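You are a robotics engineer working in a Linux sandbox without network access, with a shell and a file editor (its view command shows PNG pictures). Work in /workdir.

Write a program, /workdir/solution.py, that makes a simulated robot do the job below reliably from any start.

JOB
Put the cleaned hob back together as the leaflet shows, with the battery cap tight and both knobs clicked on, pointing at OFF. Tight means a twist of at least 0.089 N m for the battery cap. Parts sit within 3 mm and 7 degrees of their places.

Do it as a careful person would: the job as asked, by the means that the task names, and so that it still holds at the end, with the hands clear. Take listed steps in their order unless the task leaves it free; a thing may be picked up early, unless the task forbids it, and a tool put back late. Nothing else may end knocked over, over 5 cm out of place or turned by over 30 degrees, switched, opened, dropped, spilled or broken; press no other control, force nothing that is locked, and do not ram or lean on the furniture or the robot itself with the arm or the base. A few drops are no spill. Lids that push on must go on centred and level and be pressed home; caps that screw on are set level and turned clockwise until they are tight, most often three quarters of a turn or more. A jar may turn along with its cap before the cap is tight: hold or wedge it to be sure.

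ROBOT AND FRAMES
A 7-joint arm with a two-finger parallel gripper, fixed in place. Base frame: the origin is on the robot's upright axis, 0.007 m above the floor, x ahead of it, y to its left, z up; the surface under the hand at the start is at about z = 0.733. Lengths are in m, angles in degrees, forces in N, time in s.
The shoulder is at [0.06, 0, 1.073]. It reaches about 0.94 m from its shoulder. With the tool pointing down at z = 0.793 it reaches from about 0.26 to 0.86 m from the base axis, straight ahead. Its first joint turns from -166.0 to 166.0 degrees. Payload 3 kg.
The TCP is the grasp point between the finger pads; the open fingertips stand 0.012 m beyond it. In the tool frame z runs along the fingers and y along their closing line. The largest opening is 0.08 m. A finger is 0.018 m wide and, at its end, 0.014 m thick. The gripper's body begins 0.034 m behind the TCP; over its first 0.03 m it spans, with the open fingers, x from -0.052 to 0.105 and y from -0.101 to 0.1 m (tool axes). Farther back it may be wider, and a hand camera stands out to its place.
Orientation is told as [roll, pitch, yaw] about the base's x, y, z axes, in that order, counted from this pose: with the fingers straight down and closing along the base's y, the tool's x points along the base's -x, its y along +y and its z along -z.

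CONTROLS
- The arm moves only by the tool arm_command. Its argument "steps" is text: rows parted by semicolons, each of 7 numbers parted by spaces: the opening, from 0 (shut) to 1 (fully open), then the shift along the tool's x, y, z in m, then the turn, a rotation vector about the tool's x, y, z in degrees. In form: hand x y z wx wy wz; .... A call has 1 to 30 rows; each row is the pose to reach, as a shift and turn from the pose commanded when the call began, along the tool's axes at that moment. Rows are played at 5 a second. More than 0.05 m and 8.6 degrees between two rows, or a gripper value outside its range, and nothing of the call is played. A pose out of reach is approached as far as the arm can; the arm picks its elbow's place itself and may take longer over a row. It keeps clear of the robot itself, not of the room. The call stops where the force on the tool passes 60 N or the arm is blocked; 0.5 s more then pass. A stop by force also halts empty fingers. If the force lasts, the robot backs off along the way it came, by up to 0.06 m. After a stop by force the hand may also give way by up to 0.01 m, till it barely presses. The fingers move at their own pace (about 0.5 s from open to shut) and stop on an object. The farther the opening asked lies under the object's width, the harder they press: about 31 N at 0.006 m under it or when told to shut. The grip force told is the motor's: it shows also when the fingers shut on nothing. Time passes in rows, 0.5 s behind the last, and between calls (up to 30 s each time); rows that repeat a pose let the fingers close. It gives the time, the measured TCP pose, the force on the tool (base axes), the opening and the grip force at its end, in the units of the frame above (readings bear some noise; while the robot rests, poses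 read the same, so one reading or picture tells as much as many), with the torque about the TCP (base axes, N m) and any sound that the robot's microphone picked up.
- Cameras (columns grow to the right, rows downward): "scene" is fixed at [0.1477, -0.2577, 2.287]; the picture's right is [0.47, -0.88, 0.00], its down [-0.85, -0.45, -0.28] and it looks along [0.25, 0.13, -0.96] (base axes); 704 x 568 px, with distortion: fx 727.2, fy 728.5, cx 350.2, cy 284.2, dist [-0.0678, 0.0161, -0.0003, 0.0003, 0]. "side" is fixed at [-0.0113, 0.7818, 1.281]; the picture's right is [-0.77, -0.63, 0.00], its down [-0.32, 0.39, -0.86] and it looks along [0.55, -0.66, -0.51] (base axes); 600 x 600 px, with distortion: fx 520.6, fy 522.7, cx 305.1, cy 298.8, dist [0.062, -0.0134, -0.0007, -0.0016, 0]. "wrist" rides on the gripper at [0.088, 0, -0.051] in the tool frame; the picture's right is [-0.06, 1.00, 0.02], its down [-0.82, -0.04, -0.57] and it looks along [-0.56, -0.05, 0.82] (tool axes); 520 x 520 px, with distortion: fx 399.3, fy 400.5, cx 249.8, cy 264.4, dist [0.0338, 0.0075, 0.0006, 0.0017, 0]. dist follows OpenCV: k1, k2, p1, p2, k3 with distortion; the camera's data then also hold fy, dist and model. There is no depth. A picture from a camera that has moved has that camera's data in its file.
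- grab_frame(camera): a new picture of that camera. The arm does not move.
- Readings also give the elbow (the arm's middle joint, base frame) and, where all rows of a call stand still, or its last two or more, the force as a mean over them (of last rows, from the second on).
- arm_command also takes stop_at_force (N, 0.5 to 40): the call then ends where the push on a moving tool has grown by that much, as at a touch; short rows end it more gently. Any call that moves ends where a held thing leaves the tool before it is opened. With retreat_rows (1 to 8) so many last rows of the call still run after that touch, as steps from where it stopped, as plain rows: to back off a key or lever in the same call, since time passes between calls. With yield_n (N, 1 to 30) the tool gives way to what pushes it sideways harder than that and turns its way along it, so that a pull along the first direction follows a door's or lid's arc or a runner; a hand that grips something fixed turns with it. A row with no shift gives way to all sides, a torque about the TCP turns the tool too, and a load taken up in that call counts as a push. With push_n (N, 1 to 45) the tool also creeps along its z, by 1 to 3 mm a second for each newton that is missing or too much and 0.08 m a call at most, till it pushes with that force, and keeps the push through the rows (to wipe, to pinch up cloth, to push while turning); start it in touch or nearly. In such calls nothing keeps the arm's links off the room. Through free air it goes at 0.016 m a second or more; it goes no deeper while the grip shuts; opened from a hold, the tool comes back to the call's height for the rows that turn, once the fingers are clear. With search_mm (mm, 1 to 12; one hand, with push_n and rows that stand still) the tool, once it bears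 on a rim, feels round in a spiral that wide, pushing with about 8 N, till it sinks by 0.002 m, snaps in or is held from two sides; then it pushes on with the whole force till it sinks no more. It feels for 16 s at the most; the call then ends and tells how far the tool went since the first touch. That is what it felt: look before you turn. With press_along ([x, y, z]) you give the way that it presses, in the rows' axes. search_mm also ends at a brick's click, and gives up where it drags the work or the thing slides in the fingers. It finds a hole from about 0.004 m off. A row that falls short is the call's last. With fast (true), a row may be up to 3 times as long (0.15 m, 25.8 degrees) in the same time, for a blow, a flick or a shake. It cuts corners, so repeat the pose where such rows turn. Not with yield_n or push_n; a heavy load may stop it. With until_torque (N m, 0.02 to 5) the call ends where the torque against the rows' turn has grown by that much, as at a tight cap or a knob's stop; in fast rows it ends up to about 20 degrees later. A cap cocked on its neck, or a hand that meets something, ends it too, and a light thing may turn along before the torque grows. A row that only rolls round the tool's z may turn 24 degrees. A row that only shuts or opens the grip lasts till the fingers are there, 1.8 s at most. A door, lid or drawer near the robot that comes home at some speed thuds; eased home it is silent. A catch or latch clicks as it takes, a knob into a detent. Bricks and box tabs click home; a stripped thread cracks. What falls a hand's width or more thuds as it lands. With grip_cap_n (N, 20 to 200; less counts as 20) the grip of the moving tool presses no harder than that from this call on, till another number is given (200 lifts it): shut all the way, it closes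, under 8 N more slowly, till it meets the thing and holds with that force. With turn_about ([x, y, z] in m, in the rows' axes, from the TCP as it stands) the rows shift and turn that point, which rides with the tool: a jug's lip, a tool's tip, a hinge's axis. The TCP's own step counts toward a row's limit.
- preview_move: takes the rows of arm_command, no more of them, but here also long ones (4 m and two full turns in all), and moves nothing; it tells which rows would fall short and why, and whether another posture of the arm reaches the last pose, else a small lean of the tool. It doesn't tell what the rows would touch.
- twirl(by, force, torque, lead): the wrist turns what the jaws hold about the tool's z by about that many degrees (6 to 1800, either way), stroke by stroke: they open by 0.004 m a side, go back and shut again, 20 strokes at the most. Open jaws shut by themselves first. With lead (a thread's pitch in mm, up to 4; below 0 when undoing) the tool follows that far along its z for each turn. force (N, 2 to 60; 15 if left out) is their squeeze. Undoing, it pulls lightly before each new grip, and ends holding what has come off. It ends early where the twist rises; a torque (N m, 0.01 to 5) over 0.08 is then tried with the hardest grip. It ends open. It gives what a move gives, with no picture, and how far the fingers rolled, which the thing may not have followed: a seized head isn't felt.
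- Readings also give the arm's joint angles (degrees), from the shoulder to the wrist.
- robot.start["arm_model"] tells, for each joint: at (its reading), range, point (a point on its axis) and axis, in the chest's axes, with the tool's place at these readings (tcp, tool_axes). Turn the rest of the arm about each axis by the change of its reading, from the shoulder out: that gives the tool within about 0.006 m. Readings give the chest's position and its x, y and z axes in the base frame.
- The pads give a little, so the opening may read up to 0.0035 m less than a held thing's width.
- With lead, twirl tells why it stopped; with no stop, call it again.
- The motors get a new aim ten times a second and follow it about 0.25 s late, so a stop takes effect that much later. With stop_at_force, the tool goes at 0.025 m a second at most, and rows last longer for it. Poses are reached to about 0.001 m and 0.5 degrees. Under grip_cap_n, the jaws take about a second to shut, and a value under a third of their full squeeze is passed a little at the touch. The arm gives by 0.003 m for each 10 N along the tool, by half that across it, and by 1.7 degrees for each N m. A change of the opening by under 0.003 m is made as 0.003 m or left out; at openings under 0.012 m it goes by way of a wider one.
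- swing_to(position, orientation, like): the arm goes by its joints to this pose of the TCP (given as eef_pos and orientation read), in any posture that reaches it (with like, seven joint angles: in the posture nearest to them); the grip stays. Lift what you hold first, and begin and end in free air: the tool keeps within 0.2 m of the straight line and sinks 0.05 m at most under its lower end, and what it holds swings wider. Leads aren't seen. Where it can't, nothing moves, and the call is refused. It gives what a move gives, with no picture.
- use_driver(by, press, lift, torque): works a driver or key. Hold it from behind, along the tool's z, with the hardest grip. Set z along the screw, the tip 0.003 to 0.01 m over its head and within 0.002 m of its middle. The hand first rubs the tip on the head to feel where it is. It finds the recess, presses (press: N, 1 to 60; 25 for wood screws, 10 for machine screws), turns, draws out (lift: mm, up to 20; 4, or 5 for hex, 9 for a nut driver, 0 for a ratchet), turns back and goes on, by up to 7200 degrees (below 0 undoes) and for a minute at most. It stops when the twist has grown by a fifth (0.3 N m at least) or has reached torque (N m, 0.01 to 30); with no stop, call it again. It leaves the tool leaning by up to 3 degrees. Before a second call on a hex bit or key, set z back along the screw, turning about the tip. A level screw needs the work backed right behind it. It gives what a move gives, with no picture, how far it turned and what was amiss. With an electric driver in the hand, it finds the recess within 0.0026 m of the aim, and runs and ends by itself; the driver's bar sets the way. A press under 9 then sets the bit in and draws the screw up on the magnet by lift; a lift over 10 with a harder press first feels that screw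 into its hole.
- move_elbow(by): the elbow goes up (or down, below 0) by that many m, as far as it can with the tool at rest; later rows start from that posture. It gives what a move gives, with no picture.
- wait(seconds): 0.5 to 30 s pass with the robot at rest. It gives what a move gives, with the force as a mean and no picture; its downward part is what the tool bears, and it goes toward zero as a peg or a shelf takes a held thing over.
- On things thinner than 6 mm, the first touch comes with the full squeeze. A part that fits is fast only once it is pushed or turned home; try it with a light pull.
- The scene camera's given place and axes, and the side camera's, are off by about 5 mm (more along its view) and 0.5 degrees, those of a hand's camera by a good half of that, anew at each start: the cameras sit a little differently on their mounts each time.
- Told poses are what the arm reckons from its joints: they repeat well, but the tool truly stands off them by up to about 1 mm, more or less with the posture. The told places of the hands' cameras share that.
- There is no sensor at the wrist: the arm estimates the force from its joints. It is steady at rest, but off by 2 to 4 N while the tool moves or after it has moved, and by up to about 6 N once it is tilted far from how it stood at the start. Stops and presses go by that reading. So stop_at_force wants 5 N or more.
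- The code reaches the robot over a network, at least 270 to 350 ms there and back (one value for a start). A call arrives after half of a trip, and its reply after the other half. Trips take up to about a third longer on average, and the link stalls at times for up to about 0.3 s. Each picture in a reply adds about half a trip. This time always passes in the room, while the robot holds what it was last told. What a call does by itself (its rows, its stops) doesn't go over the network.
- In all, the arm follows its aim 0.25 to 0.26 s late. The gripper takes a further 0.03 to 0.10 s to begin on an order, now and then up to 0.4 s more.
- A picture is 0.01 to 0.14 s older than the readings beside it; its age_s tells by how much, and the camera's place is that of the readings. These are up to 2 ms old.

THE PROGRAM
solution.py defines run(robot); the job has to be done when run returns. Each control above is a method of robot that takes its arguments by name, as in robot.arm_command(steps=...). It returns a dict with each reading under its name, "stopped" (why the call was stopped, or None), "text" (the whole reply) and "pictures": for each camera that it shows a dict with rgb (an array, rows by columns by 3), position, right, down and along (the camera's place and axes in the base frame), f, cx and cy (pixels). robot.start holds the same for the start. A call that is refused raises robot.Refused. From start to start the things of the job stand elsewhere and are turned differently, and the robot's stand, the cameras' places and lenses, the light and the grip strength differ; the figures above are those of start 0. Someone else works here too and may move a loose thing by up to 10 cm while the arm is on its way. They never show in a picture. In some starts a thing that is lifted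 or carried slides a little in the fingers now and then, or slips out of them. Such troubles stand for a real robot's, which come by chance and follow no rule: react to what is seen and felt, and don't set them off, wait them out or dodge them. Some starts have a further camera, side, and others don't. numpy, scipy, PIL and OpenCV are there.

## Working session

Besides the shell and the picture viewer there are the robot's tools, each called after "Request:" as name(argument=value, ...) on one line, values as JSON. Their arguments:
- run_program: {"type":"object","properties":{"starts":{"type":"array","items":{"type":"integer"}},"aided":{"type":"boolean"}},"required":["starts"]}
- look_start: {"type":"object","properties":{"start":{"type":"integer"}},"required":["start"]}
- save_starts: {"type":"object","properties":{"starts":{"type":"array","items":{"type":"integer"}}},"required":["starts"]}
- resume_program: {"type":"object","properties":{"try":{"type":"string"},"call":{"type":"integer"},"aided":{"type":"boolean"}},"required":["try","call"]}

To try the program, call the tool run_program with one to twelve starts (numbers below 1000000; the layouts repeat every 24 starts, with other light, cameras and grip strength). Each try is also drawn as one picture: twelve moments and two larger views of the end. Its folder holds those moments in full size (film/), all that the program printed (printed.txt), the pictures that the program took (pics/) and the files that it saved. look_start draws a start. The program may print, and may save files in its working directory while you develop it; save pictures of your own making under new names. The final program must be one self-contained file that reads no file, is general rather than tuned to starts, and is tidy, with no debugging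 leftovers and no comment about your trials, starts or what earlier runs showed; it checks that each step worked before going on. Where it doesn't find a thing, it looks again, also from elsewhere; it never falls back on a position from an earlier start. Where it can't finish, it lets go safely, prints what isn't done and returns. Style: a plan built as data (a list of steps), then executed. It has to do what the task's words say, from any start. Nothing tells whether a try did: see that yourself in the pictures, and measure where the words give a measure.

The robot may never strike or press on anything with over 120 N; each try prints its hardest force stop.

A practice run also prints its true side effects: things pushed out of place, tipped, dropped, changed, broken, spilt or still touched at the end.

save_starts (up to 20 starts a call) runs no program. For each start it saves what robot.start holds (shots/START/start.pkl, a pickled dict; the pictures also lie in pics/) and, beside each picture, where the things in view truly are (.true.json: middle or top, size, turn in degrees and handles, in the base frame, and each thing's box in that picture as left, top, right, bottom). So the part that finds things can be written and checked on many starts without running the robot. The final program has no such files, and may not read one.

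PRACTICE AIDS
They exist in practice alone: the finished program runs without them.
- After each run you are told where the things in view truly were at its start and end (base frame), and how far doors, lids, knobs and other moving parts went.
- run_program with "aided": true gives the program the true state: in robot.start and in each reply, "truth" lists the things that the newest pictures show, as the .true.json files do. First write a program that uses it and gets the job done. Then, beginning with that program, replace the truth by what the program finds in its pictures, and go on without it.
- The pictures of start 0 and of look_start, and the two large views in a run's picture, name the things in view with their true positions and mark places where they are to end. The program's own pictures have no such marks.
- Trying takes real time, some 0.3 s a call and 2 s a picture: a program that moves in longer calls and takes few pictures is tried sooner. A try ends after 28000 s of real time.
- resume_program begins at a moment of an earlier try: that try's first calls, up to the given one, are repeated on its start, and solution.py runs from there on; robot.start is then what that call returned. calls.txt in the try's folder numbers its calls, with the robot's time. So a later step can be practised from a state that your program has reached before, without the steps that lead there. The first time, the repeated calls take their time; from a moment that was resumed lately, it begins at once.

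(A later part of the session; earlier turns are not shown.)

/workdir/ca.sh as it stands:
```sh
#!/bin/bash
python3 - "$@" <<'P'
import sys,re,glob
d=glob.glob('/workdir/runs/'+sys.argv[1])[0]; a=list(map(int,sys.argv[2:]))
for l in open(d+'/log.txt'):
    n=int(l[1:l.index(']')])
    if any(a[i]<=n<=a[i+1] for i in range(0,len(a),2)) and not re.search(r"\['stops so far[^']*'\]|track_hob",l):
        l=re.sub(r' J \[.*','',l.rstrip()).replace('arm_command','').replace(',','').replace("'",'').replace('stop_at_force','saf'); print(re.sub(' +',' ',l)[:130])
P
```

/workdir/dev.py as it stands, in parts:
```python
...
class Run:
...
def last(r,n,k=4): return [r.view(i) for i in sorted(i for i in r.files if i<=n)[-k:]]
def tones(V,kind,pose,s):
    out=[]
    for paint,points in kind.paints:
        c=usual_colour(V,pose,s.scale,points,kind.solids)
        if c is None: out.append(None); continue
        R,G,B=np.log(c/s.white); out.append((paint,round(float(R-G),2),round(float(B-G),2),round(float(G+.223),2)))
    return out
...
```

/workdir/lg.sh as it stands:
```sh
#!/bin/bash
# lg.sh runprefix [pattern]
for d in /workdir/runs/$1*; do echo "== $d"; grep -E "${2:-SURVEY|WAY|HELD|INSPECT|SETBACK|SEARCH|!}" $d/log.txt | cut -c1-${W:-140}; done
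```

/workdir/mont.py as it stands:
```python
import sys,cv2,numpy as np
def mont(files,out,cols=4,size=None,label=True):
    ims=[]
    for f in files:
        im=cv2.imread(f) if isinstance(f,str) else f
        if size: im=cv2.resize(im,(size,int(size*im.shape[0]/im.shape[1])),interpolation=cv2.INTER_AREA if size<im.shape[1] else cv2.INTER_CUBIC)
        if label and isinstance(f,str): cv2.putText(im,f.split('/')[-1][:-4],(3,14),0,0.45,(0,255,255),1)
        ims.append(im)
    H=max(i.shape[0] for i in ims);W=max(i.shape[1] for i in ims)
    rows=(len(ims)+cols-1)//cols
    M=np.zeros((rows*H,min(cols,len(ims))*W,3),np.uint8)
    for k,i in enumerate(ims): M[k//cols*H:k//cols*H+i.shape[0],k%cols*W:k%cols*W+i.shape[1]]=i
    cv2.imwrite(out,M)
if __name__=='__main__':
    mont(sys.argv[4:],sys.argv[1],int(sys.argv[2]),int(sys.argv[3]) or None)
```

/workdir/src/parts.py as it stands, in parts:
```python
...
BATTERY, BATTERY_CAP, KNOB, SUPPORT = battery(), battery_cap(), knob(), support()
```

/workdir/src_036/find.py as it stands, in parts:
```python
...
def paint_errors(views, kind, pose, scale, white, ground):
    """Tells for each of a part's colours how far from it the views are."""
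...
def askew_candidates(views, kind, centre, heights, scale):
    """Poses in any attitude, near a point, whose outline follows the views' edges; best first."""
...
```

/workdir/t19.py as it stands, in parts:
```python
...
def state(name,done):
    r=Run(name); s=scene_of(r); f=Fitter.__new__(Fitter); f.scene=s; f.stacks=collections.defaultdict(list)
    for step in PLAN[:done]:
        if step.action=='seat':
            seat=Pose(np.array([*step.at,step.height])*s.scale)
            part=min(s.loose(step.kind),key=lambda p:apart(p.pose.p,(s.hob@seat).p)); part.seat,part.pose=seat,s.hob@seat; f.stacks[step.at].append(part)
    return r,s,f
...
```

```bash
cd /workdir && cat dev.py t22.py | head -150; ls runs | tail -14; ls
```

```text
import functools, contextlib, copy, dataclasses, itertools, json, glob, cv2, numpy as np, pickle
from scipy.spatial.transform import Rotation
from scipy.optimize import least_squares
from scipy.spatial import cKDTree
exec(open('/workdir/src/geo.py').read())
np.set_printoptions(precision=4,suppress=True,linewidth=200)
from mont import mont
def loadpic(f):
    d=json.load(open(f[:-4]+'.json')); d['rgb']=cv2.imread(f)[:,:,::-1].copy(); return d
def wrist(run): return sorted(glob.glob(f'/workdir/runs/{run}*/pics/*wrist.png'))
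def fingers0(v):
    cv2.fillPoly(v.free,[np.array([[0,465],[55,370],[140,370],[140,455],[60,520],[0,520]]),np.array([[520,420],[495,362],[415,362],[415,450],[520,520]])],0)
    return v
def samples(v,pose,s,layers):
    eye=pose.inverse()(v.pose.p)/s
    Ps=[];Ns=[]
    for i,L in enumerate(layers):
        P,N=outline(L,eye)
        others=[x for j,M in enumerate(layers) if j!=i for x in M]
        k=~hidden(others,eye,P+0.1*N,0.995)
        Ps.append(P[k]);Ns.append(N[k])
    P=np.vstack(Ps);N=np.vstack(Ns)
    uv=v.project(pose(P*s)); n=unit(v.project(pose((P+0.1*N)*s))-uv)
    k=v.shows(uv)
    return uv[k],n[k]
def draw(v,uv,e=None,z=3,crop=True):
    im=cv2.resize(v.smooth[:,:,::-1].astype(np.uint8),None,fx=z,fy=z,interpolation=cv2.INTER_CUBIC)
    for p in uv: cv2.circle(im,tuple(np.rint(((p+.5)*z-.5)*16).astype(int)),14,(0,255,0),-1,cv2.LINE_AA,4)
    if e is not None:
        for p in e: cv2.circle(im,tuple(np.rint(((p+.5)*z-.5)*16).astype(int)),10,(0,0,255),-1,cv2.LINE_AA,4)
    if crop and len(uv):
        c=(uv.min(0)+uv.max(0))/2*z; h=(uv.max(0)-uv.min(0)).max()/2*z+30
        im=cv2.getRectSubPix(im,(int(2*h),int(2*h)),tuple(np.rint(c)))
    return im
def measure(views,model,x0,free,reaches=(8,5,3,2,2),prior={}):
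    """model(x,i,v)-> pose,s,layers (may set v.pose)"""
    x=dict(x0)
    for reach in reaches:
        E=[]
        for i,v in enumerate(views):
            uv,n=samples(v,*model(x,i,v))
            if len(uv)==0: E.append((uv,np.zeros(0),n)); continue
            o,c=v.find_edges(uv,n,reach); k=c>12
            E.append((uv[k]+o[k,None]*n[k],np.minimum(c[k]/50,1),n[k]))
        def res(z):
            y=dict(x); y.update({k:x[k]+zz-10 for k,zz in zip(free,z)}); r=[]
            for i,(v,(e,w,en)) in enumerate(zip(views,E)):
                if len(e)==0: continue
                uv,n=samples(v,*model(y,i,v)); _,j=cKDTree(np.c_[uv,n*10]).query(np.c_[e,en*10])
                r.append(((e-uv[j])*n[j]).sum(1)*w)
            r.append([(y[k]-x0[k])/prior.get(k,30) for k in free])
            return np.concatenate(r)
        o=least_squares(res,np.full(len(free),10.),loss='cauchy',f_scale=reach/5,diff_step=1e-5,max_nfev=6)
        x.update({k:x[k]+zz-10 for k,zz in zip(free,o.x)})
    print('mad',np.median(abs(o.fun)),{k:round(float(x[k]),2) for k in free})
    return x
def truth(i):
    th={}
    for f in glob.glob(f'/workdir/shots/{i}/pics/000_*.true.json'):
        for t in json.load(open(f))['things']: th[(t['name'],tuple(t['centre']))]=t
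    return list(th.values())
def start(i): return pickle.load(open(f'/workdir/shots/{i}/start.pkl','rb'))
import collections, time, re, os
from scipy import ndimage, fft
for _f in ('arm','hobmodel','parts','fit','find'): exec(open(f'/workdir/src/{_f}.py').read())
def tru(i):
    return truth(i%24)
def finger_mask(v,cam,gap):
    for s in (-1,1):
        for c in ([(x,s*(gap/2+y),z) for x in(-9,9) for y in(0,13.5) for z in(-7,11.5)],[(x,s*(gap/2+y),z) for x in(-10,10) for y,z in((6,-6),(15,-6),(15,-22),(27,-22))],[(x,s*(gap/2+y),z) for x in(-11,11) for y in(0,27) for z in(-24,-36)]):
            h=cv2.convexHull(np.rint(v.project(np.array(c)/1e3,cam)).astype(np.int32)); cv2.fillConvexPoly(v.free,h,0); cv2.polylines(v.free,[h],True,0,9)
def survey(d):
    hp,hR,s,mp,mR,cp,cR=pickle.load(open(d+'/cal.pkl','rb'))
    V=[View(loadpic(f),Pose(mp,mR)) for f in sorted(glob.glob(d+'/pics/*wrist.png'))]
    for v in V: finger_mask(v,Pose(cp,cR)@Pose(mp,mR),80)
    return V,Pose(hp,hR),s,int(d.split('start')[1])
exec(open('/workdir/src/room.py').read())
def survey2(d):
    i=int(d.split('start')[1]); fs=sorted(glob.glob(d+'/pics/*wrist.png')); V=[View(loadpic(f)) for f in fs]; st=start(i%24)
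    cam=Pose(st['eef_pos'],turn('xyz',st['orientation'])@DOWN).inverse()@V[0].told
    V=[v.behind(*map(v.told@cam.inverse(),fingers(.08))) for v in V]
    pose,s=find_hob(V[2:8])
    r=fit(V[8:13],[HOB_MARKS],pose,s,[15,15,15,0,0,3,4,4,4,6,.5,.5,.5],search=25,mount=Pose())
    r=fit(V[2:26],[HOB_MARKS],r.pose,r.scale,[15,15,15,0,0,3,4,4,4,6,.5,.5,.5],mount=r.mount); print(r.support)
    return V[2:26],r.pose,r.scale,i
KINDS=[v for v in list(globals().values()) if isinstance(v,Kind)]
class Run:
    def __init__(s,name):
        s.d=glob.glob(f'/workdir/runs/{name}')[0]; S=pickle.load(open(s.d+'/survey.pkl','rb')); s.S=S
        s.hob,s.mount,s.camera,s.scale=Pose(*S['hob']),Pose(*S['mount']),Pose(*S['camera']),S['scale']
        n=[int(l.split()[0]) for l in open(s.d+'/calls.txt') if 'grab_frame' in l]
        s.files=dict(zip(n,sorted(glob.glob(s.d+'/pics/*wrist.png'),key=lambda f:int(f.split('/')[-1].split('_')[0]))[1:]))
        s.open={int(m[0]):float(m[1]) for m in re.findall(r'\[(\d+)\]    \..* o ([\d.-]+) J',open(s.d+'/log.txt').read())}
    def view(s,n):
        v=View(loadpic(s.files[n]),s.mount); v.tool=v.told@s.camera.inverse(); v.gap=s.open[max(k for k in s.open if k<n)]
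        return v.behind(*map(v.tool,fingers(v.gap)))
exec(open('/workdir/src/scene.py').read()); exec(open('/workdir/src/job.py').read())
def scene_of(r,drop=()):
    s=Scene.__new__(Scene); S=r.S; s.hob,s.mount,s.camera=r.hob,r.mount,r.camera
    s.scale,s.white,s.plate,s.table=(S[k] for k in('scale','white','plate','table')); s.heights=S['heights'].astype(np.float32)+np.float32(s.table)
    K={k.name:k for k in KINDS}; s.parts=[Part(K[n],Pose(p,R)) for n,p,R in S['parts']]; s.wanted=collections.Counter(p.kind for p in s.parts)
    s.parts=[p for p in s.parts if p.kind not in drop]; s.last_seen={}
    return s
def last(r,n,k=4): return [r.view(i) for i in sorted(i for i in r.files if i<=n)[-k:]]
def tones(V,kind,pose,s):
    out=[]
    for paint,points in kind.paints:
        c=usual_colour(V,pose,s.scale,points,kind.solids)
        if c is None: out.append(None); continue
        R,G,B=np.log(c/s.white); out.append((paint,round(float(R-G),2),round(float(B-G),2),round(float(G+.223),2)))
    return out
TN={'battery':'spark battery','knob':'gas knob'}
def survey_views(r):
    n=int(re.search(r'\[(\d+)\] SURVEY',open(r.d+'/log.txt').read())[1])
    V=[r.view(i) for i in sorted(i for i in r.files if i<=n)[-24:]]
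    return V[:6]+V[11:]
from t21 import *
K={k.name:k for k in KINDS}
for d in sorted(glob.glob('runs/03[1678]*')+glob.glob('runs/020*')):
    if not os.path.exists(d+'/survey.pkl'): continue
    r=Run(d[5:]); s=scene_of(r); L=open(r.d+'/log.txt').read()
    for n,k,x,y,z,t in re.findall(r'\[(\d+)\] SEARCH search_near (\w+ burner \w+) \[\(\[(.*?), (.*?), (.*?)\], (\d+)',L):
        kind=K[k]; V=last(r,int(n),4); c=np.array([x,y,z],float)/1e3
        f=find_askew(V,kind,np.r_[c[:2],s.plate],np.arange(s.table,s.plate+.06,.004),s.scale,s.white,[],lambda p:apart(p.p,c)<.02)
        if not f: print(d[5:],k,'none'); continue
        P=f.pose if f.pose.tilt<90 else kind.flipped(f.pose,s.scale)
        P=P if 'head' in k else kind.flipped(P,s.scale)
        print(d[5:],n,k,'was',t,'z %.0f'%((c[2]-s.table)*1e3),'now %.0f sup %.2f relief %.2f'%(f.pose.tilt,f.support,relief(V,[kind.boss],P,s.scale)))
037_start125
037_start130
037_start132
037_start134
038_start169
038_start171
038_start172
038_start174
038_start175
038_start176
038_start177
038_start181
038_start184
038_start187
build.sh
ca.sh
dev.py
drops.py
e.py
ed.py
held.py
hobfit.pkl
lastpics.py
lg.sh
m1.py
m2.py
m3.py
mont.py
off.py
pics
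runs
shots
show.py
solution.py
src
src_018
src_020
src_036
start0
t.py
t10.py
t11.py
t12.py
t13.py
t14.py
t15.py
t16.py
t17.py
t18.py
t19.py
t2.py
t20.py
t21.py
t22.py
t3.py
t4.py
t5.py
t6.py
t7.py
t8.py
t9.py
tab.py
tab2.py
tries.py
v
```

```bash
cd /workdir && W=170 ./lg.sh 038_start184 'TOPPLE|askew|SEARCH|SETBACK|WAY' | tail -50 | head -36; cat show.py
```

```text
[641]   askew 4 [ 375.4 -137.9  813.3] None
[641]   askew 4 [ 525.4 -137.9  813.3] (array([499.8, -78.1, 856. ]), 135, np.float64(0.36))
[641] SEARCH search_near knob [] cpu 119
[641]   askew 3 [466.3 -97.2 813.3] (array([501. , -84.1, 856.8]), 143, np.float64(0.48))
[641]   askew 3 [369.4  42.2 813.3] (array([458.2, -17.3, 827.8]), 73, np.float64(0.88))
[651]   askew 4 [450.6  -8.1 813.3] (array([509.9, -89.4, 841.2]), 121, np.float64(0.34))
[651]   askew 4 [600.6  -8.1 813.3] (array([505.9, -88.5, 845.4]), 132, np.float64(0.37))
[651]   askew 4 [525.6 121.8 813.3] (array([504.7, 100.9, 831.2]), 116, np.float64(0.23))
[651]   askew 4 [375.6 121.8 813.3] (array([410.2, 122.7, 830.6]), 96, np.float64(0.45))
[651]   askew 4 [300.6  -8.1 813.3] None
[651]   askew 4 [ 375.6 -138.1  813.3] (array([ 470.8, -114.4,  827.3]), 43, np.float64(0.18))
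[651]   askew 4 [ 525.6 -138.1  813.3] (array([508.9, -88.1, 851.7]), 179, np.float64(0.37))
[651] SEARCH search_near knob [] cpu 118
[651]   askew 3 [348.2 -75.9 813.3] (array([451. , -10.4, 827.8]), 66, np.float64(0.4))
[651]   askew 4 [605.6  -0.3 813.3] (array([520.9, -82.3, 840.1]), 78, np.float64(0.4))
[651]   askew 4 [ 584.4 -118.4  813.3] (array([507.2, -88.2, 837. ]), 36, np.float64(0.43))
[651]   askew 4 [508.8 139.  813.3] (array([537.7, 125.8, 841.9]), 167, np.float64(0.31))
[651]   askew 4 [ 445.  -215.3  813.3] (array([ 503.3, -321. ,  775.4]), 135, np.float64(0.4))
[651]   askew 3 [390.7 160.3 813.3] (array([392. , 143.4, 835.6]), 110, np.float64(0.54))
[651]   askew 2 [ 326.9 -194.   813.3] (array([ 425.8, -251. ,  786.6]), 107, np.float64(0.43))
[651]   askew 4 [626.9 117.8 813.3] (array([551.5, 106. , 853.7]), 122, np.float64(0.27))
[651]   askew 4 [ 563.1 -236.5  813.3] (array([ 504.1, -320.9,  773.5]), 64, np.float64(0.39))
[651]   askew 4 [723.7 -21.6 813.3] (array([641.9,  55.6, 771.7]), 65, np.float64(0.39))
[651]   askew 4 [ 702.5 -139.7  813.3] (array([627.7, -46.3, 780.3]), 66, np.float64(0.54))
[651]   askew 4 [530.1 257.1 813.3] (array([537.8, 343.2, 782.9]), 102, np.float64(0.47))
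[651]   askew 4 [ 423.7 -333.4  813.3] (array([ 410.1, -274.4,  778.9]), 77, np.float64(0.42))
[651]   askew 4 [745.   96.5 813.3] (array([656.1,  20.8, 814.9]), 68, np.float64(0.41))
[651]   askew 4 [ 681.2 -257.8  813.3] (array([ 595.4, -198.8,  772. ]), 68, np.float64(0.4))
[651]   askew 4 [412.  278.4 813.3] (array([401.6, 364.5, 778.9]), 124, np.float64(0.49))
[651]   askew 4 [648.2 235.9 813.3] (array([551.8, 135.2, 841.5]), 134, np.float64(0.29))
[651]   askew 4 [ 541.8 -354.6  813.3] (array([ 512.1, -294.4,  780.6]), 88, np.float64(0.43))
[651]   askew 4 [841.8 -42.9 813.3] (array([882.3, -99.9, 776.7]), 177, np.float64(0.64))
[659]   askew 3 [ 883.  -100.   813.3] (array([ 883.1, -102.4,  761.6]), 43, np.float64(0.57))
[659]   askew 3 [1033.  -100.   813.3] (array([953.5, -16.9, 821.6]), 26, np.float64(0.35))
[659]   askew 3 [958.   29.9 813.3] None
[659]   askew 3 [808.   29.9 813.3] (array([897.8, -43.8, 824.8]), 138, np.float64(0.46))
import sys,glob,cv2,numpy as np
from mont import mont
d=glob.glob('/workdir/runs/'+sys.argv[1])[0]
n=[int(l.split()[0]) for l in open(d+'/calls.txt') if 'grab_frame' in l]
files=dict(zip(n,sorted(glob.glob(d+'/pics/*wrist.png'),key=lambda f:int(f.split('/')[-1].split('_')[0]))[1:]))
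a=list(map(int,sys.argv[2:])); ims=[]
for k in files:
    if any(a[i]<=k<=a[i+1] for i in range(0,len(a),2)):
        im=cv2.imread(files[k]); cv2.putText(im,str(k),(5,30),0,1,(0,255,0),2); ims.append(im)
mont(ims,'/workdir/v/show.png',min(4,len(ims)),380 if len(ims)>2 else 520)
```

```bash
cd /workdir && grep -n -i -E "force|stopped" runs/038_start176/calls.txt | head -5; grep -E "  !" runs/038_start176/log.txt | grep -v -E "heard|contact|twist|torque" | cut -c1-150 | head -20; echo; grep -E "  !" runs/038_start177/log.txt | grep -v -E "heard|contact|twist|torque" | cut -c1-150 | head
```

```text
[187]   ! ['stopped in row 11: the force on the tool changed by as much as was ask'] 
[337]   ! ['stopped in row 14: the force on the tool changed by as much as was ask'] 
[419]   ! ['stopped in row 17: the force on the tool changed by as much as was ask'] 
[516]   ! ['stopped in row 9: the force on the tool changed by as much as was aske'] 
[517]   ! ['stopped in row 2: the force on the tool passed its limit at 86 N (the '] 
[521]   ! ['stopped in row 16: the force on the tool changed by as much as was ask'] 
[598]   ! ['stopped in row 16: the force on the tool changed by as much as was ask'] 
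[621]   ! ['stopped in row 16: the force on the tool changed by as much as was ask'] 

[332]   ! ['stopped in row 12: the held thing left the tool; the commanded pose is'] 
[434]   ! ['stopped in row 7: the force on the tool changed by as much as was aske'] 
[517]   ! ['stopped in row 17: the force on the tool passed its limit at 69 N (the'] 
[662]   ! ['stopped in row 9: the force on the tool changed by as much as was aske'] 
```

```bash
cd /workdir && python3 show.py 038_start184 642 651; ./ca.sh 038_start176 511 524; echo; ./ca.sh 038_start177 513 521
```

```text
[511] . 1248.4 [0.618 0.5021 0.7739] [0.1 0.1 97.4] F [0.9 0.0 0.1] M 0.05 o 0.0324
[512] . 1254.3 [0.4815 0.1601 0.855] [-0.4 0.4 83.3] F [1.0 0.0 0.7] M 0.03 o 0.0324
[513] . 1256.8 [0.3668 0.0866 0.8738] [-0.2 0.2 79.8] F [1.0 1.5 0.1] M 0.06 o 0.0324
[514] fit follow 1 search 0 d [ 0.5 -0.8 0.1] [0. 0. 0.] sup 0.67/0.67 n 76
[514] fit follow 1 search 45 d [-0.4 -0.7 1. ] [0. 0. 0.] sup 0.71/0.71 n 77
[514] fit follow 1 search 45 d [ 0.3 -0.8 1. ] [0. 2.6 0. ] sup 0.77/0.77 n 78
[514] HELD knob [ 0.5 -0.8 0.1] [0. 0. 0.]
[515] . 1259.6 [0.3659 0.0882 0.8393] [-0.2 0.1 79.8] F [1.6 1.2 1.6] M 0.14 o 0.0324
[516] . {saf: 7} 1262.2 [0.3658 0.088 0.8341] [-0.1 0.2 79.3] F [0.7 1.3 0.5] M 0.13 o 0.0324
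[516] ! [stopped in row 9: the force on the tool changed by as much as was aske]
[517] . {push_n: 8 search_mm: 3} 1263.4 [0.3653 0.0881 0.8339] [-0.2 0.1 79.3] F [0.2 -0.3 1.1] M -0.02 o 0.0324
[517] ! [stopped in row 2: the force on the tool passed its limit at 86 N (the ]
[518] . 1265.3 [0.3652 0.0879 0.8747] [-0.2 0.1 79.3] F [1.2 1.1 -0.1] M 0.03 o 0.0324
[519] fit follow 1 search 0 d [ 0.4 0. -0.5] [0. 0. 0.] sup 0.67/0.67 n 76
[519] fit follow 1 search 45 d [-0.7 0.1 0.8] [0. 0. 0.] sup 0.71/0.71 n 78
[519] fit follow 1 search 45 d [-0.2 0. 0.8] [0. 2.1 0. ] sup 0.70/0.70 n 79
[519] HELD knob [ 0.4 0. -0.5] [0. 0. 0.]
[520] . 1268.0 [0.3655 0.0881 0.8382] [-0.2 0.1 79.3] F [0.8 -0.4 0.9] M 0.06 o 0.0324
[521] . {saf: 7} 1272.4 [0.3656 0.0878 0.8245] [-0.1 0.2 79.9] F [1.1 0.3 0.8] M 0.11 o 0.0324
[521] ! [stopped in row 16: the force on the tool changed by as much as was ask]
[522] . 1273.7 [0.3656 0.0878 0.8244] [-0.1 0.2 79.8] F [1.0 0.5 1.4] M 0.14 o 0.0382
[523] . 1275.5 [0.3659 0.0878 0.8492] [-0.2 0.2 79.8] F [0.6 0.6 0.9] M 0.0 o 0.0382
[524] . 1276.8 [0.3652 0.0877 0.9142] [-0.2 0.2 79.8] F [0.1 0.6 0.6] M 0.1 o 0.0382

[513] . 1291.1 [0.3826 0.0582 0.8644] [0.1 13.0 40.8] F [0.2 -2.1 0.6] M -0.15 o 0.0296
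[514] . 1293.2 [0.319 -0.0098 0.8855] [0.3 14.7 25.5] F [-0.2 -0.2 2.8] M -0.01 o 0.0296
[515] fit follow 1 search 0 d [-0. -0.2 -0.4] [0. 0. 0.] sup 0.98/0.98 n 45
[515] fit follow 1 search 45 d [ 0. -0.2 -0.4] [0. 0. 0.] sup 0.98/0.98 n 45
[515] fit follow 1 search 45 d [-0.4 -0.2 -0.4] [-0. -2.5 -0. ] sup 0.95/0.95 n 44
[515] HELD battery cap [-0. -0.2 -0.4] [0. 0. 0.]
[516] . 1295.7 [0.3198 -0.0101 0.8506] [-0.1 14.5 25.0] F [-0.8 -2.3 2.5] M -0.17 o 0.0296
[517] . {saf: 7} 1300.1 [0.3192 -0.0099 0.8344] [0.3 14.6 25.1] F [-1.3 -1.2 8.0] M -0.06 o 0.0296
[517] ! [stopped in row 17: the force on the tool passed its limit at 69 N (the]
[518] . 1301.5 [0.3191 -0.0099 0.8344] [0.3 14.6 25.1] F [-1.1 -2.4 1.9] M 0.02 o 0.0355
[519] . 1303.4 [0.3189 -0.0099 0.8593] [0.3 14.6 25.1] F [-0.8 -2.7 -0.2] M -0.16 o 0.0355
[520] . 1304.6 [0.3196 -0.0095 0.9244] [0.2 14.4 25.1] F [-0.9 -1.5 0.9] M 0.1 o 0.0355
[521] . 1306.3 [0.3196 -0.0096 0.9243] [0.3 14.6 25.1] F [-0.7 -1.6 1.0] M 0.13 o 0.0801
```

View /workdir/v/show.png

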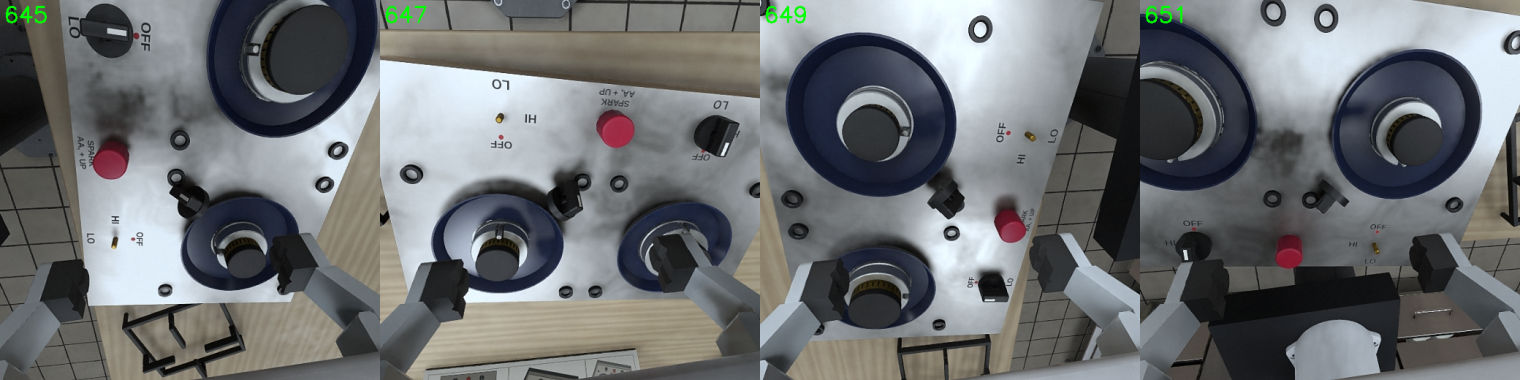

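```bash
cd /workdir && cat t19.py | head -30; cat > t23.py <<'E'
from t19 import *
f=state('038_start184',11); s=f.scene; r=Run('038_start184')
s.parts=[p for p in s.parts if p.kind is not KNOB or p.seat]
for n in (641,651):
  V=last(r,n,4) if n==651 else None
  if not V: continue
  c=np.array([.4506,-.0081,s.plate]); H=np.arange(s.table,s.plate+.06,.004)
  C=askew_candidates(V,KNOB,c,H,s.scale)
  for k,p in enumerate(C[:14]):
    print(k,p.p*1e3,round(p.tilt),tones(V,KNOB,p,s)[0], round(next(paint_errors(V,KNOB,p,s.scale,s.white,.8*s.white)),2))
print(s.white)
E
python3 t23.py 2>&1 | tail -20
```

```text
from dev import *
import sys
def state(name,done):
    r=Run(name); s=scene_of(r); f=Fitter.__new__(Fitter); f.scene=s; f.stacks=collections.defaultdict(list)
    for step in PLAN[:done]:
        if step.action=='seat':
            seat=Pose(np.array([*step.at,step.height])*s.scale)
            part=min(s.loose(step.kind),key=lambda p:apart(p.pose.p,(s.hob@seat).p)); part.seat,part.pose=seat,s.hob@seat; f.stacks[step.at].append(part)
    return r,s,f
if __name__=='__main__':
  for name in sys.argv[1:]:
    r,s,f=state(name,14)
    part=s.loose(KNOB)[0]; t=time.time()
    spares=[(25, level(np.array(place) * s.scale, yaw)) for place in SPARE_PLACES for yaw in range(0,360,45)]
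    w=f.choose(part,KNOB.makeshifts,spares,f.choose(part,KNOB.holds,spares))
    print(name,part.pose.p,part.pose.yaw,azimuth(part.pose.p),apart(part.pose.p,SHOULDER),s.table,w.cost)
    if w.hold:
        a=part.pose@w.onset
        print('  ',w.hold,twist(a),180-a.tilt,slack(a),time.time()-t)
Traceback (most recent call last):
  File "/workdir/t23.py", line 2, in <module>
    f=state('038_start184',11); s=f.scene; r=Run('038_start184')
                                  ^^^^^^^
AttributeError: 'tuple' object has no attribute 'scene'
```

```bash
cd /workdir && sed -i "s/^f=state('038_start184',11); s=f.scene; r=Run('038_start184')/r,s,f=state('038_start184',14)/" t23.py && python3 t23.py 2>&1 | tail -20
```

```text
0 [505.1429 -92.3233 854.5407] 133 ('black', -0.01, 0.03, -0.73) 0.0
1 [498.9413 -89.0035 858.5407] 133 ('black', -0.01, 0.03, -0.77) 0.0
2 [500.7392 -90.2384 841.2306] 44 ('black', -0.0, 0.04, -0.75) 0.0
3 [500.7392 -90.2384 841.2306] 44 ('black', 0.01, 0.04, -0.74) 0.0
4 [502.4671 -91.9663 841.2306] 44 ('black', 0.01, 0.04, -0.76) 0.0
5 [500.7392 -90.2384 841.2306] 44 ('black', 0.01, 0.04, -0.75) 0.0
6 [512.8526 -90.2384 841.2306] 44 ('black', 0.01, 0.04, -0.73) 0.0
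7 [500.7392 -81.5809 841.2306] 44 ('black', -0.0, 0.03, -0.76) 0.0
8 [509.8898 -79.4961 858.5407] 133 ('black', -0.01, 0.02, -0.79) 0.0
9 [502.4671 -79.853  841.2306] 44 ('black', -0.0, 0.03, -0.82) 0.0
10 [511.1246 -79.853  841.2306] 44 ('black', 0.01, 0.04, -0.74) 0.0
11 [500.7392 -90.2384 841.2306] 44 ('black', -0.01, 0.03, -0.74) 0.0
12 [508.1251 -86.4967 842.6201] 22 ('black', 0.0, 0.04, -0.75) 0.0
13 [504.9541 -87.5846 842.6201] 22 ('black', -0.01, 0.03, -0.76) 0.0
[153.6349 159.7744 163.7144]
```

```bash
cd /workdir && python3 - <<'E'
import glob,re
n=0;srch=[0,0]
for d in sorted(glob.glob('runs/0[123]*')):
    try: L=open(d+'/log.txt').read().split('\n')
    except: continue
    n+=1; held=''
    for i,l in enumerate(L):
        if 'WAY' in l: held=re.sub(r'\[.*?\]','',l).split('cost')[0][5:].strip()
        if 'search_mm' in l:
            z0=re.findall(r'\[([-\d., ]+)\]',[x for x in L[:i] if '   . ' in x][-1])[1]; z1=re.findall(r'\[([-\d., ]+)\]',l)[1]
            print('    search',d[5:],held,round((float(z1.split(',')[2])-float(z0.split(',')[2]))*1e3,1))
        m=re.search(r'passed its limit at (\d+)',l)
        if m: print(d[5:],l.split()[0],m[1],held,re.search(r'\. (\w+ +(\{.*?\})?)',L[i-1])[1])
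print(n)
E
```

```text
016_start120 [303] 60 battery cap arm_command {'stop_at_force': 7}
019_start122 [177] 69 battery cap swing_to  
019_start122 [282] 60 small burner cap arm_command  
020_start130 [780] 81 battery cap arm_command {'stop_at_force': 7}
027_start131 [3] 74  arm_command {'push_n': 5, 'until_torque': 0.4}
031_start130 [425] 60 knob arm_command {'stop_at_force': 7}
031_start130 [429] 60 knob arm_command {'stop_at_force': 7}
031_start130 [437] 60 knob arm_command {'stop_at_force': 7}
031_start131 [315] 97 battery cap arm_command  
    search 032_start130  -9.7
032_start130 [6] 78  arm_command {'stop_at_force': 7}
    search 032_start130  -11.6
    search 032_start130  -10.3
    search 032_start130  -10.6
    search 032_start130  -10.9
    search 032_start130  0.0
033_start131 [1] 97  arm_command  
035_start131 [37] 63  arm_command {'stop_at_force': 7}
035_start131 [519] 60  arm_command  
035_start131 [678] 60  arm_command  
035_start131 [743] 60  arm_command  
    search 036_start137 knob -10.3
    search 036_start139 knob -10.3
    search 036_start142 knob -11.1
    search 038_start172 knob -9.3
    search 038_start174 knob -10.0
    search 038_start176 knob -0.2
038_start176 [517] 86 knob arm_command {'push_n': 8, 'search_mm': 3}
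038_start177 [517] 69 battery cap arm_command {'stop_at_force': 7}
    search 038_start177 knob -11.4
82
```

```bash
cd /workdir && python3 - <<'E'
import glob,re,numpy as np
for d in sorted(glob.glob('runs/01[6-9]*')+glob.glob('runs/020*')+glob.glob('runs/03[1678]*')):
    try: L=open(d+'/log.txt').read().split('\n')
    except: continue
    sv=[l for l in L if 'SURVEY' in l]
    if not sv: continue
    plate=float(re.search(r'SURVEY \[(.*?)\]',sv[-1])[1].split()[2])
    for i,l in enumerate(L):
        if 'HELD battery cap' in l:
            c=[(k,x) for k,x in enumerate(L[i:i+14],i) if '   . ' in x][:3]
            if len(c)<3 or 'stop_at' not in c[1][1]: continue
            P=[np.array(eval(re.findall(r'(\[[-\d., ]+\])',x)[1]))*1e3 for _,x in c]
            F=[re.search(r'F (\[.*?\])',x)[1] for _,x in c]
            ex=L[c[1][0]+1]; m=re.search(r'row (\d+): the force on the tool (\w+)( its limit at \d+)?',ex)
            print(d[5:],(P[1]-P[0]).round(1),(P[2]-P[1]).round(1),F[1],m and m.groups())
E
```

```text
016_start120 [  0.1  -0.2 -18.8] [0.  0.1 0. ] [-0.6, -0.7, -0.5] ('8', 'passed', ' its limit at 60')
018_start122 [  0.2  -0.4 -12.9] [-0.1  0.1 -2.2] [-4.3, 0.6, 5.2] None
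019_start122 [  0.5  -0.6 -15.4] [ 0.  -0.1  0. ] [0.5, 0.1, -0.1] None
019_start124 [ 0.7  0.2 -2.1] [-1.4 -0.8 36.1] [-0.2, 0.3, 0.1] ('4', 'changed', None)
019_start124 [-0.1 -0.4 -2.6] [-0.7  0.8 35.7] [0.4, 0.9, 1.8] ('4', 'changed', None)
019_start124 [ 0.5  0.4 -3.2] [-0.3 -0.8 36.9] [1.1, 0.0, 0.3] ('4', 'changed', None)
019_start124 [ 1.2  0.3 -2.6] [-1.4 -0.2 36.3] [-1.3, 1.7, 2.5] ('4', 'changed', None)
019_start124 [ 0.1  0.1 -3.3] [-0.4 -0.2 37.5] [0.0, -0.9, -1.2] ('4', 'changed', None)
019_start124 [ 0.9 -1.4 -7.2] [-0.5  0.6 40.7] [-1.5, 1.4, -1.0] ('6', 'changed', None)
019_start124 [  0.4  -0.4 -14.5] [-0.1  0.1  0. ] [0.2, 0.0, -1.5] ('8', 'changed', None)
019_start124 [  0.1   0.2 -15.4] [-0.4  0.3 -0.3] [0.7, 0.7, -1.6] None
019_start124 [ -0.2   0.4 -15.3] [0.  0.  0.1] [-1.1, -0.3, -0.2] None
020_start125 [ -0.3  -0.4 -15.3] [0.  0.3 1. ] [-2.3, -1.2, -3.2] ('8', 'changed', None)
020_start130 [ -0.8   0.  -17.4] [-0.3  0.4  0.1] [-3.6, -0.6, 0.7] ('9', 'passed', ' its limit at 81')
020_start131 [ -0.2  -0.2 -15.1] [0.  0.3 0.3] [0.9, 0.5, 0.1] None
020_start134 [  0.6  -0.6 -16.1] [0.  0.  0.2] [-0.8, -1.2, 1.6] None
020_start135 [  0.1   0.1 -15. ] [ 0.  -0.1  0. ] [-1.4, 1.3, 1.4] None
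020_start136 [  0.2  -0.1 -16.5] [0.  0.  0.1] [0.6, 0.2, 1.3] None
031_start125 [  0.6   0.6 -11.5] [-0.1 -0.1 -3. ] [-1.8, -0.3, -1.0] None
031_start126 [ -0.1   0.4 -10.7] [ 0.3 -0.1 -4.4] [-2.2, -0.7, -0.2] None
031_start126 [ -0.7   0.  -11.3] [ 0.3 -0.5 -3.5] [-12.1, -2.5, -16.5] None
031_start126 [  0.   -0.3 -11.8] [-0.4 -0.1 -3.7] [-10.7, -2.0, -18.3] None
031_start127 [ -0.2  -1.1 -11.5] [-0.2  0.2 -3.3] [0.9, 1.1, 0.1] None
031_start128 [ -0.1  -0.2 -12.6] [ 0.6  0.3 -2.9] [0.1, 0.3, 1.0] None
031_start130 [  0.   0. -12.] [ 0.1 -0.1 -3.9] [1.4, -1.4, 0.3] None
031_start131 [ -0.3  -0.3 -12.9] [ 0.   0.4 -3.7] [0.8, -0.2, 1.2] None
031_start131 [  0.5  -0.5 -11.6] [ 0.   1.  -0.8] [-1.1, 0.0, 0.0] None
031_start131 [ -0.3   0.3 -11.7] [ 0.5 -0.1 -1.3] [0.0, -1.3, -0.4] None
031_start131 [ -0.2   0.3 -12.4] [ 0.1 -0.1 -0.1] [-0.9, -0.3, -0.6] None
031_start131 [  0.   -0.2 -12.4] [-0.1  0.  -3.6] [0.5, -0.1, -0.8] None
031_start133 [  0.3  -0.7 -11.6] [-0.5  1.  -3.8] [1.5, -0.2, 0.2] None
031_start135 [ -1.1   0.  -11.1] [ 0.9  0.  -3.4] [0.9, 0.0, -0.5] None
031_start136 [  0.5  -0.2 -10.7] [ 0.5  0.3 -4.5] [-0.5, -0.8, -1.3] None
036_start137 [  0.4   0.  -14. ] [0. 0. 0.] [2.6, 1.8, -0.3] ('16', 'changed', None)
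036_start138 [ -0.5  -0.4 -14.2] [0. 0. 0.] [0.0, -1.7, 4.0] ('16', 'changed', None)
036_start139 [ -0.1  -0.1 -14.9] [ 0.9  0.7 -0.2] [-0.5, 1.3, -1.8] ('16', 'changed', None)
036_start140 [  0.1   0.6 -15.5] [ 0.  -0.1  0. ] [1.2, 1.5, 0.7] ('16', 'changed', None)
036_start141 [  0.1  -0.1 -14.7] [0.1 0.1 0.2] [-1.5, -1.6, 1.7] ('16', 'changed', None)
036_start142 [  0.2   0.9 -14.1] [0.1 0.  0. ] [0.0, 2.1, -6.0] ('16', 'changed', None)
036_start143 [  0.1   0.6 -15.4] [ 0.  -0.1 -0.1] [0.5, 0.3, 0.7] ('16', 'changed', None)
036_start150 [ -0.1   0.9 -15. ] [0. 0. 0.] [-1.2, 2.1, -3.1] ('16', 'changed', None)
036_start155 [  0.1   0.1 -15.6] [0. 0. 0.] [3.3, 0.5, -0.5] ('17', 'changed', None)
036_start157 [ -0.5   0.3 -15. ] [0. 0. 0.] [1.4, -0.4, -0.3] ('16', 'changed', None)
037_start120 [  0.3  -0.9 -15.1] [ 0.   0.  -0.8] [0.9, 0.0, -0.2] None
037_start120 [  0.1  -0.2 -14.7] [-0.1  0.   0. ] [-0.3, 0.3, 0.2] None
037_start120 [  0.3   0.3 -14.4] [0.1 0.  0. ] [-2.3, 0.4, -0.1] ('16', 'changed', None)
037_start125 [  0.3  -0.6 -15.1] [0. 0. 0.] [-0.7, -1.8, -0.4] None
037_start125 [  0.6   0.8 -14.7] [0. 0. 0.] [-0.9, -1.8, 0.2] ('15', 'changed', None)
037_start125 [  0.   -0.6 -14.3] [-0.1  0.1 -0.5] [-0.9, -1.4, -0.2] None
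037_start125 [ -0.3  -0.6 -15.1] [0. 0. 0.] [-0.9, -1.9, 0.1] None
037_start130 [ -0.5   1.1 -16.3] [ 0.  -0.1  0.1] [0.2, -0.7, 1.2] None
037_start130 [  0.2   0.1 -14.2] [0. 0. 0.] [-1.5, -0.3, -0.4] ('16', 'changed', None)
037_start132 [ -0.3   0.4 -14.5] [0. 0. 0.] [-0.1, -0.5, -0.8] None
037_start132 [ -0.1  -0.5 -15.2] [0. 0. 0.] [-1.8, -0.5, 2.4] ('16', 'changed', None)
037_start134 [ -0.2  -0.6 -15.2] [-0.1  0.   0. ] [0.5, -1.1, -0.8] ('16', 'changed', None)
038_start171 [ -0.2  -0.1 -14.9] [0.  0.  0.1] [0.5, -0.9, 2.6] None
038_start171 [  0.3   0.3 -14.3] [0.  0.  1.2] [0.3, -0.2, -2.4] ('16', 'changed', None)
038_start172 [  0.1   0.5 -14.9] [0.  0.  0.1] [-2.6, 0.9, -0.2] None
038_start172 [ -0.3  -0.6 -15.1] [-0.1  0.   0.1] [-2.8, 0.5, -0.2] None
038_start172 [ -0.1   0.6 -14.5] [0.2 0.  0.2] [-1.6, -0.5, -4.9] ('16', 'changed', None)
038_start174 [  0.1   0.1 -14.9] [ 0.  -0.1  0. ] [1.4, -3.9, 0.3] None
038_start174 [ -0.3   0.2 -14.4] [0.1 0.1 1.1] [-1.3, -3.2, -0.5] ('16', 'changed', None)
038_start175 [ -0.3  -0.2 -15.1] [-0.1  0.   0. ] [1.3, 0.0, -1.3] None
038_start175 [  0.   -0.3 -14.2] [0.2 0.  0.1] [-0.5, 2.2, -4.0] ('16', 'changed', None)
038_start176 [  0.5   0.1 -14.9] [ 0.  -0.1  0. ] [-0.4, 1.5, 2.9] ('17', 'changed', None)
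038_start177 [ -0.6   0.2 -16.2] [-0.1  0.   0. ] [-1.3, -1.2, 8.0] ('17', 'passed', ' its limit at 69')
038_start181 [ -0.5   0.3 -15. ] [ 0.  -0.1  0. ] [-0.6, -0.8, 1.2] ('16', 'changed', None)
038_start184 [  0.6  -0.7 -15.6] [0.1 0.  0.1] [0.9, -0.9, 0.5] None
038_start184 [ -0.7  -0.1 -12.7] [ 0.5 -0.5 48.4] [0.7, 2.7, 0.0] ('14', 'changed', None)
038_start184 [ -0.7   0.2 -13.4] [ 0.3 -0.2  0.1] [0.2, 1.1, -0.4] ('15', 'changed', None)
038_start187 [ -0.2  -0.4 -14.5] [ 0.  -0.1  0. ] [0.3, -1.4, 0.7] None
```

```bash
cd /workdir && grep -n -B4 -m2 "REACH" runs/038_start174/log.txt | cut -c1-260; echo; grep -n -B5 -m1 "refused" runs/038_start187/log.txt | cut -c1-260; grep -c REACH runs/03[678]*/log.txt | tr '\n' ' ' | sed 's/runs\///g; s/\/log.txt//g'
```

```text
172-[184]    . arm_command  428.5 [0.4527, 0.2138, 0.9177] [-0.1, 40.0, -136.2] F [-0.2, -1.3, -0.2] M 0.07 o 0.0796 J [126, -12, -108, 166, -16, -26, -193]
173-[185]   fit measure 1 search 20 d [-0.1 -0.1 -2.5] [-0.6  0.3 -2.5] sup 0.88/0.88 n 192
174-[186]    . arm_command  430.8 [0.4527, 0.2138, 0.9177] [-0.1, 39.9, -136.2] F [0.0, -1.2, -0.2] M 0.09 o 0.0796 J [126, -12, -107, 166, -16, -26, -193]
175-[187]    . arm_command {'stop_at_force': 9} 433.3 [0.4534, 0.214, 0.8782] [-0.1, 39.0, -138.0] F [1.0, -1.1, 1.9] M 0.12 o 0.0796 J [148, -20, -125, 165, 1, -33, -207]
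176:[187]   ! ['row 5 (row 5: joint 6, 7 at its end (1 is at the shoulder); short by 0.007 m and 1.0 degrees)'] REACH
--
186-[195]    . arm_command {'stop_at_force': 9} 449.4 [0.4534, 0.215, 0.8722] [0.8, 28.2, -137.7] F [-1.3, -1.9, 1.7] M 0.21 o 0.0796 J [151, -12, -124, 162, 10, -16, -208]
187-[196]   fit measure 2 search 0 d [-0.2 -0.2 -0.1] [-0.7 -0.1 -0.5] sup 0.87/0.81 n 384
188-[197]    . arm_command  451.7 [0.4526, 0.2142, 0.8604] [1.8, 28.2, -137.9] F [1.5, -1.9, 1.8] M 0.23 o 0.0796 J [162, -14, -132, 161, 14, -20, -210]
189-[198]    . arm_command {'stop_at_force': 7} 453.7 [0.4522, 0.2133, 0.8526] [1.3, 28.0, -138.0] F [-0.3, -1.7, 0.3] M 0.2 o 0.0796 J [164, -16, -135, 161, 13, -20, -210]
190:[198]   ! ['row 6 (row 6: joint 1, 7 at its end (1 is at the shoulder); short by 0.004 m and 1.0 degrees)'] REACH

435-[403]    . arm_command  880.7 [-0.0439, 0.6645, 0.9663] [0.1, 11.9, -81.6] F [-0.9, -1.0, -0.4] M 0.19 o 0.08 J [64, 28, 38, 107, -26, 41, -163]
436-[404]   askew 4 [-30.8 621.3 803.7] (array([-24.9, 623.9, 759.3]), 180, np.float64(0.97))
437-[404] SEARCH search_near battery cap [([-25.0, 624.0, 759.0], 180)] cpu 7
438-[404] WAY battery cap [-24.9 623.9 759.3] cost 130 width 30 lean 40>28 twist 47->95 slack 57 cpu 0.7 [ 178.4 -102.8   22.6] 
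439-[405]    . arm_command  890.5 [-0.0361, 0.6125, 1.1099] [-0.2, -0.1, -81.5] F [-0.9, -1.9, 1.6] M -0.04 o 0.08 J [58, 16, 46, 98, -12, 72, -172]
440:[406] SETBACK in pinch swing_to was refused: it found no way there; nothing moved
036_start137:0 036_start138:0 036_start139:0 036_start140:0 036_start141:0 036_start142:0 036_start143:0 036_start150:0 036_start155:0 036_start157:0 037_start120:0 037_start122:0 037_start125:1 037_start130:1 037_start132:0 037_start134:0 038_start169:0 038_start171:0 038_start172:0 038_start174:2 038_start175:0 038_start176:0 038_start177:0 038_start181:0 038_start184:0 038_start187:6 
```

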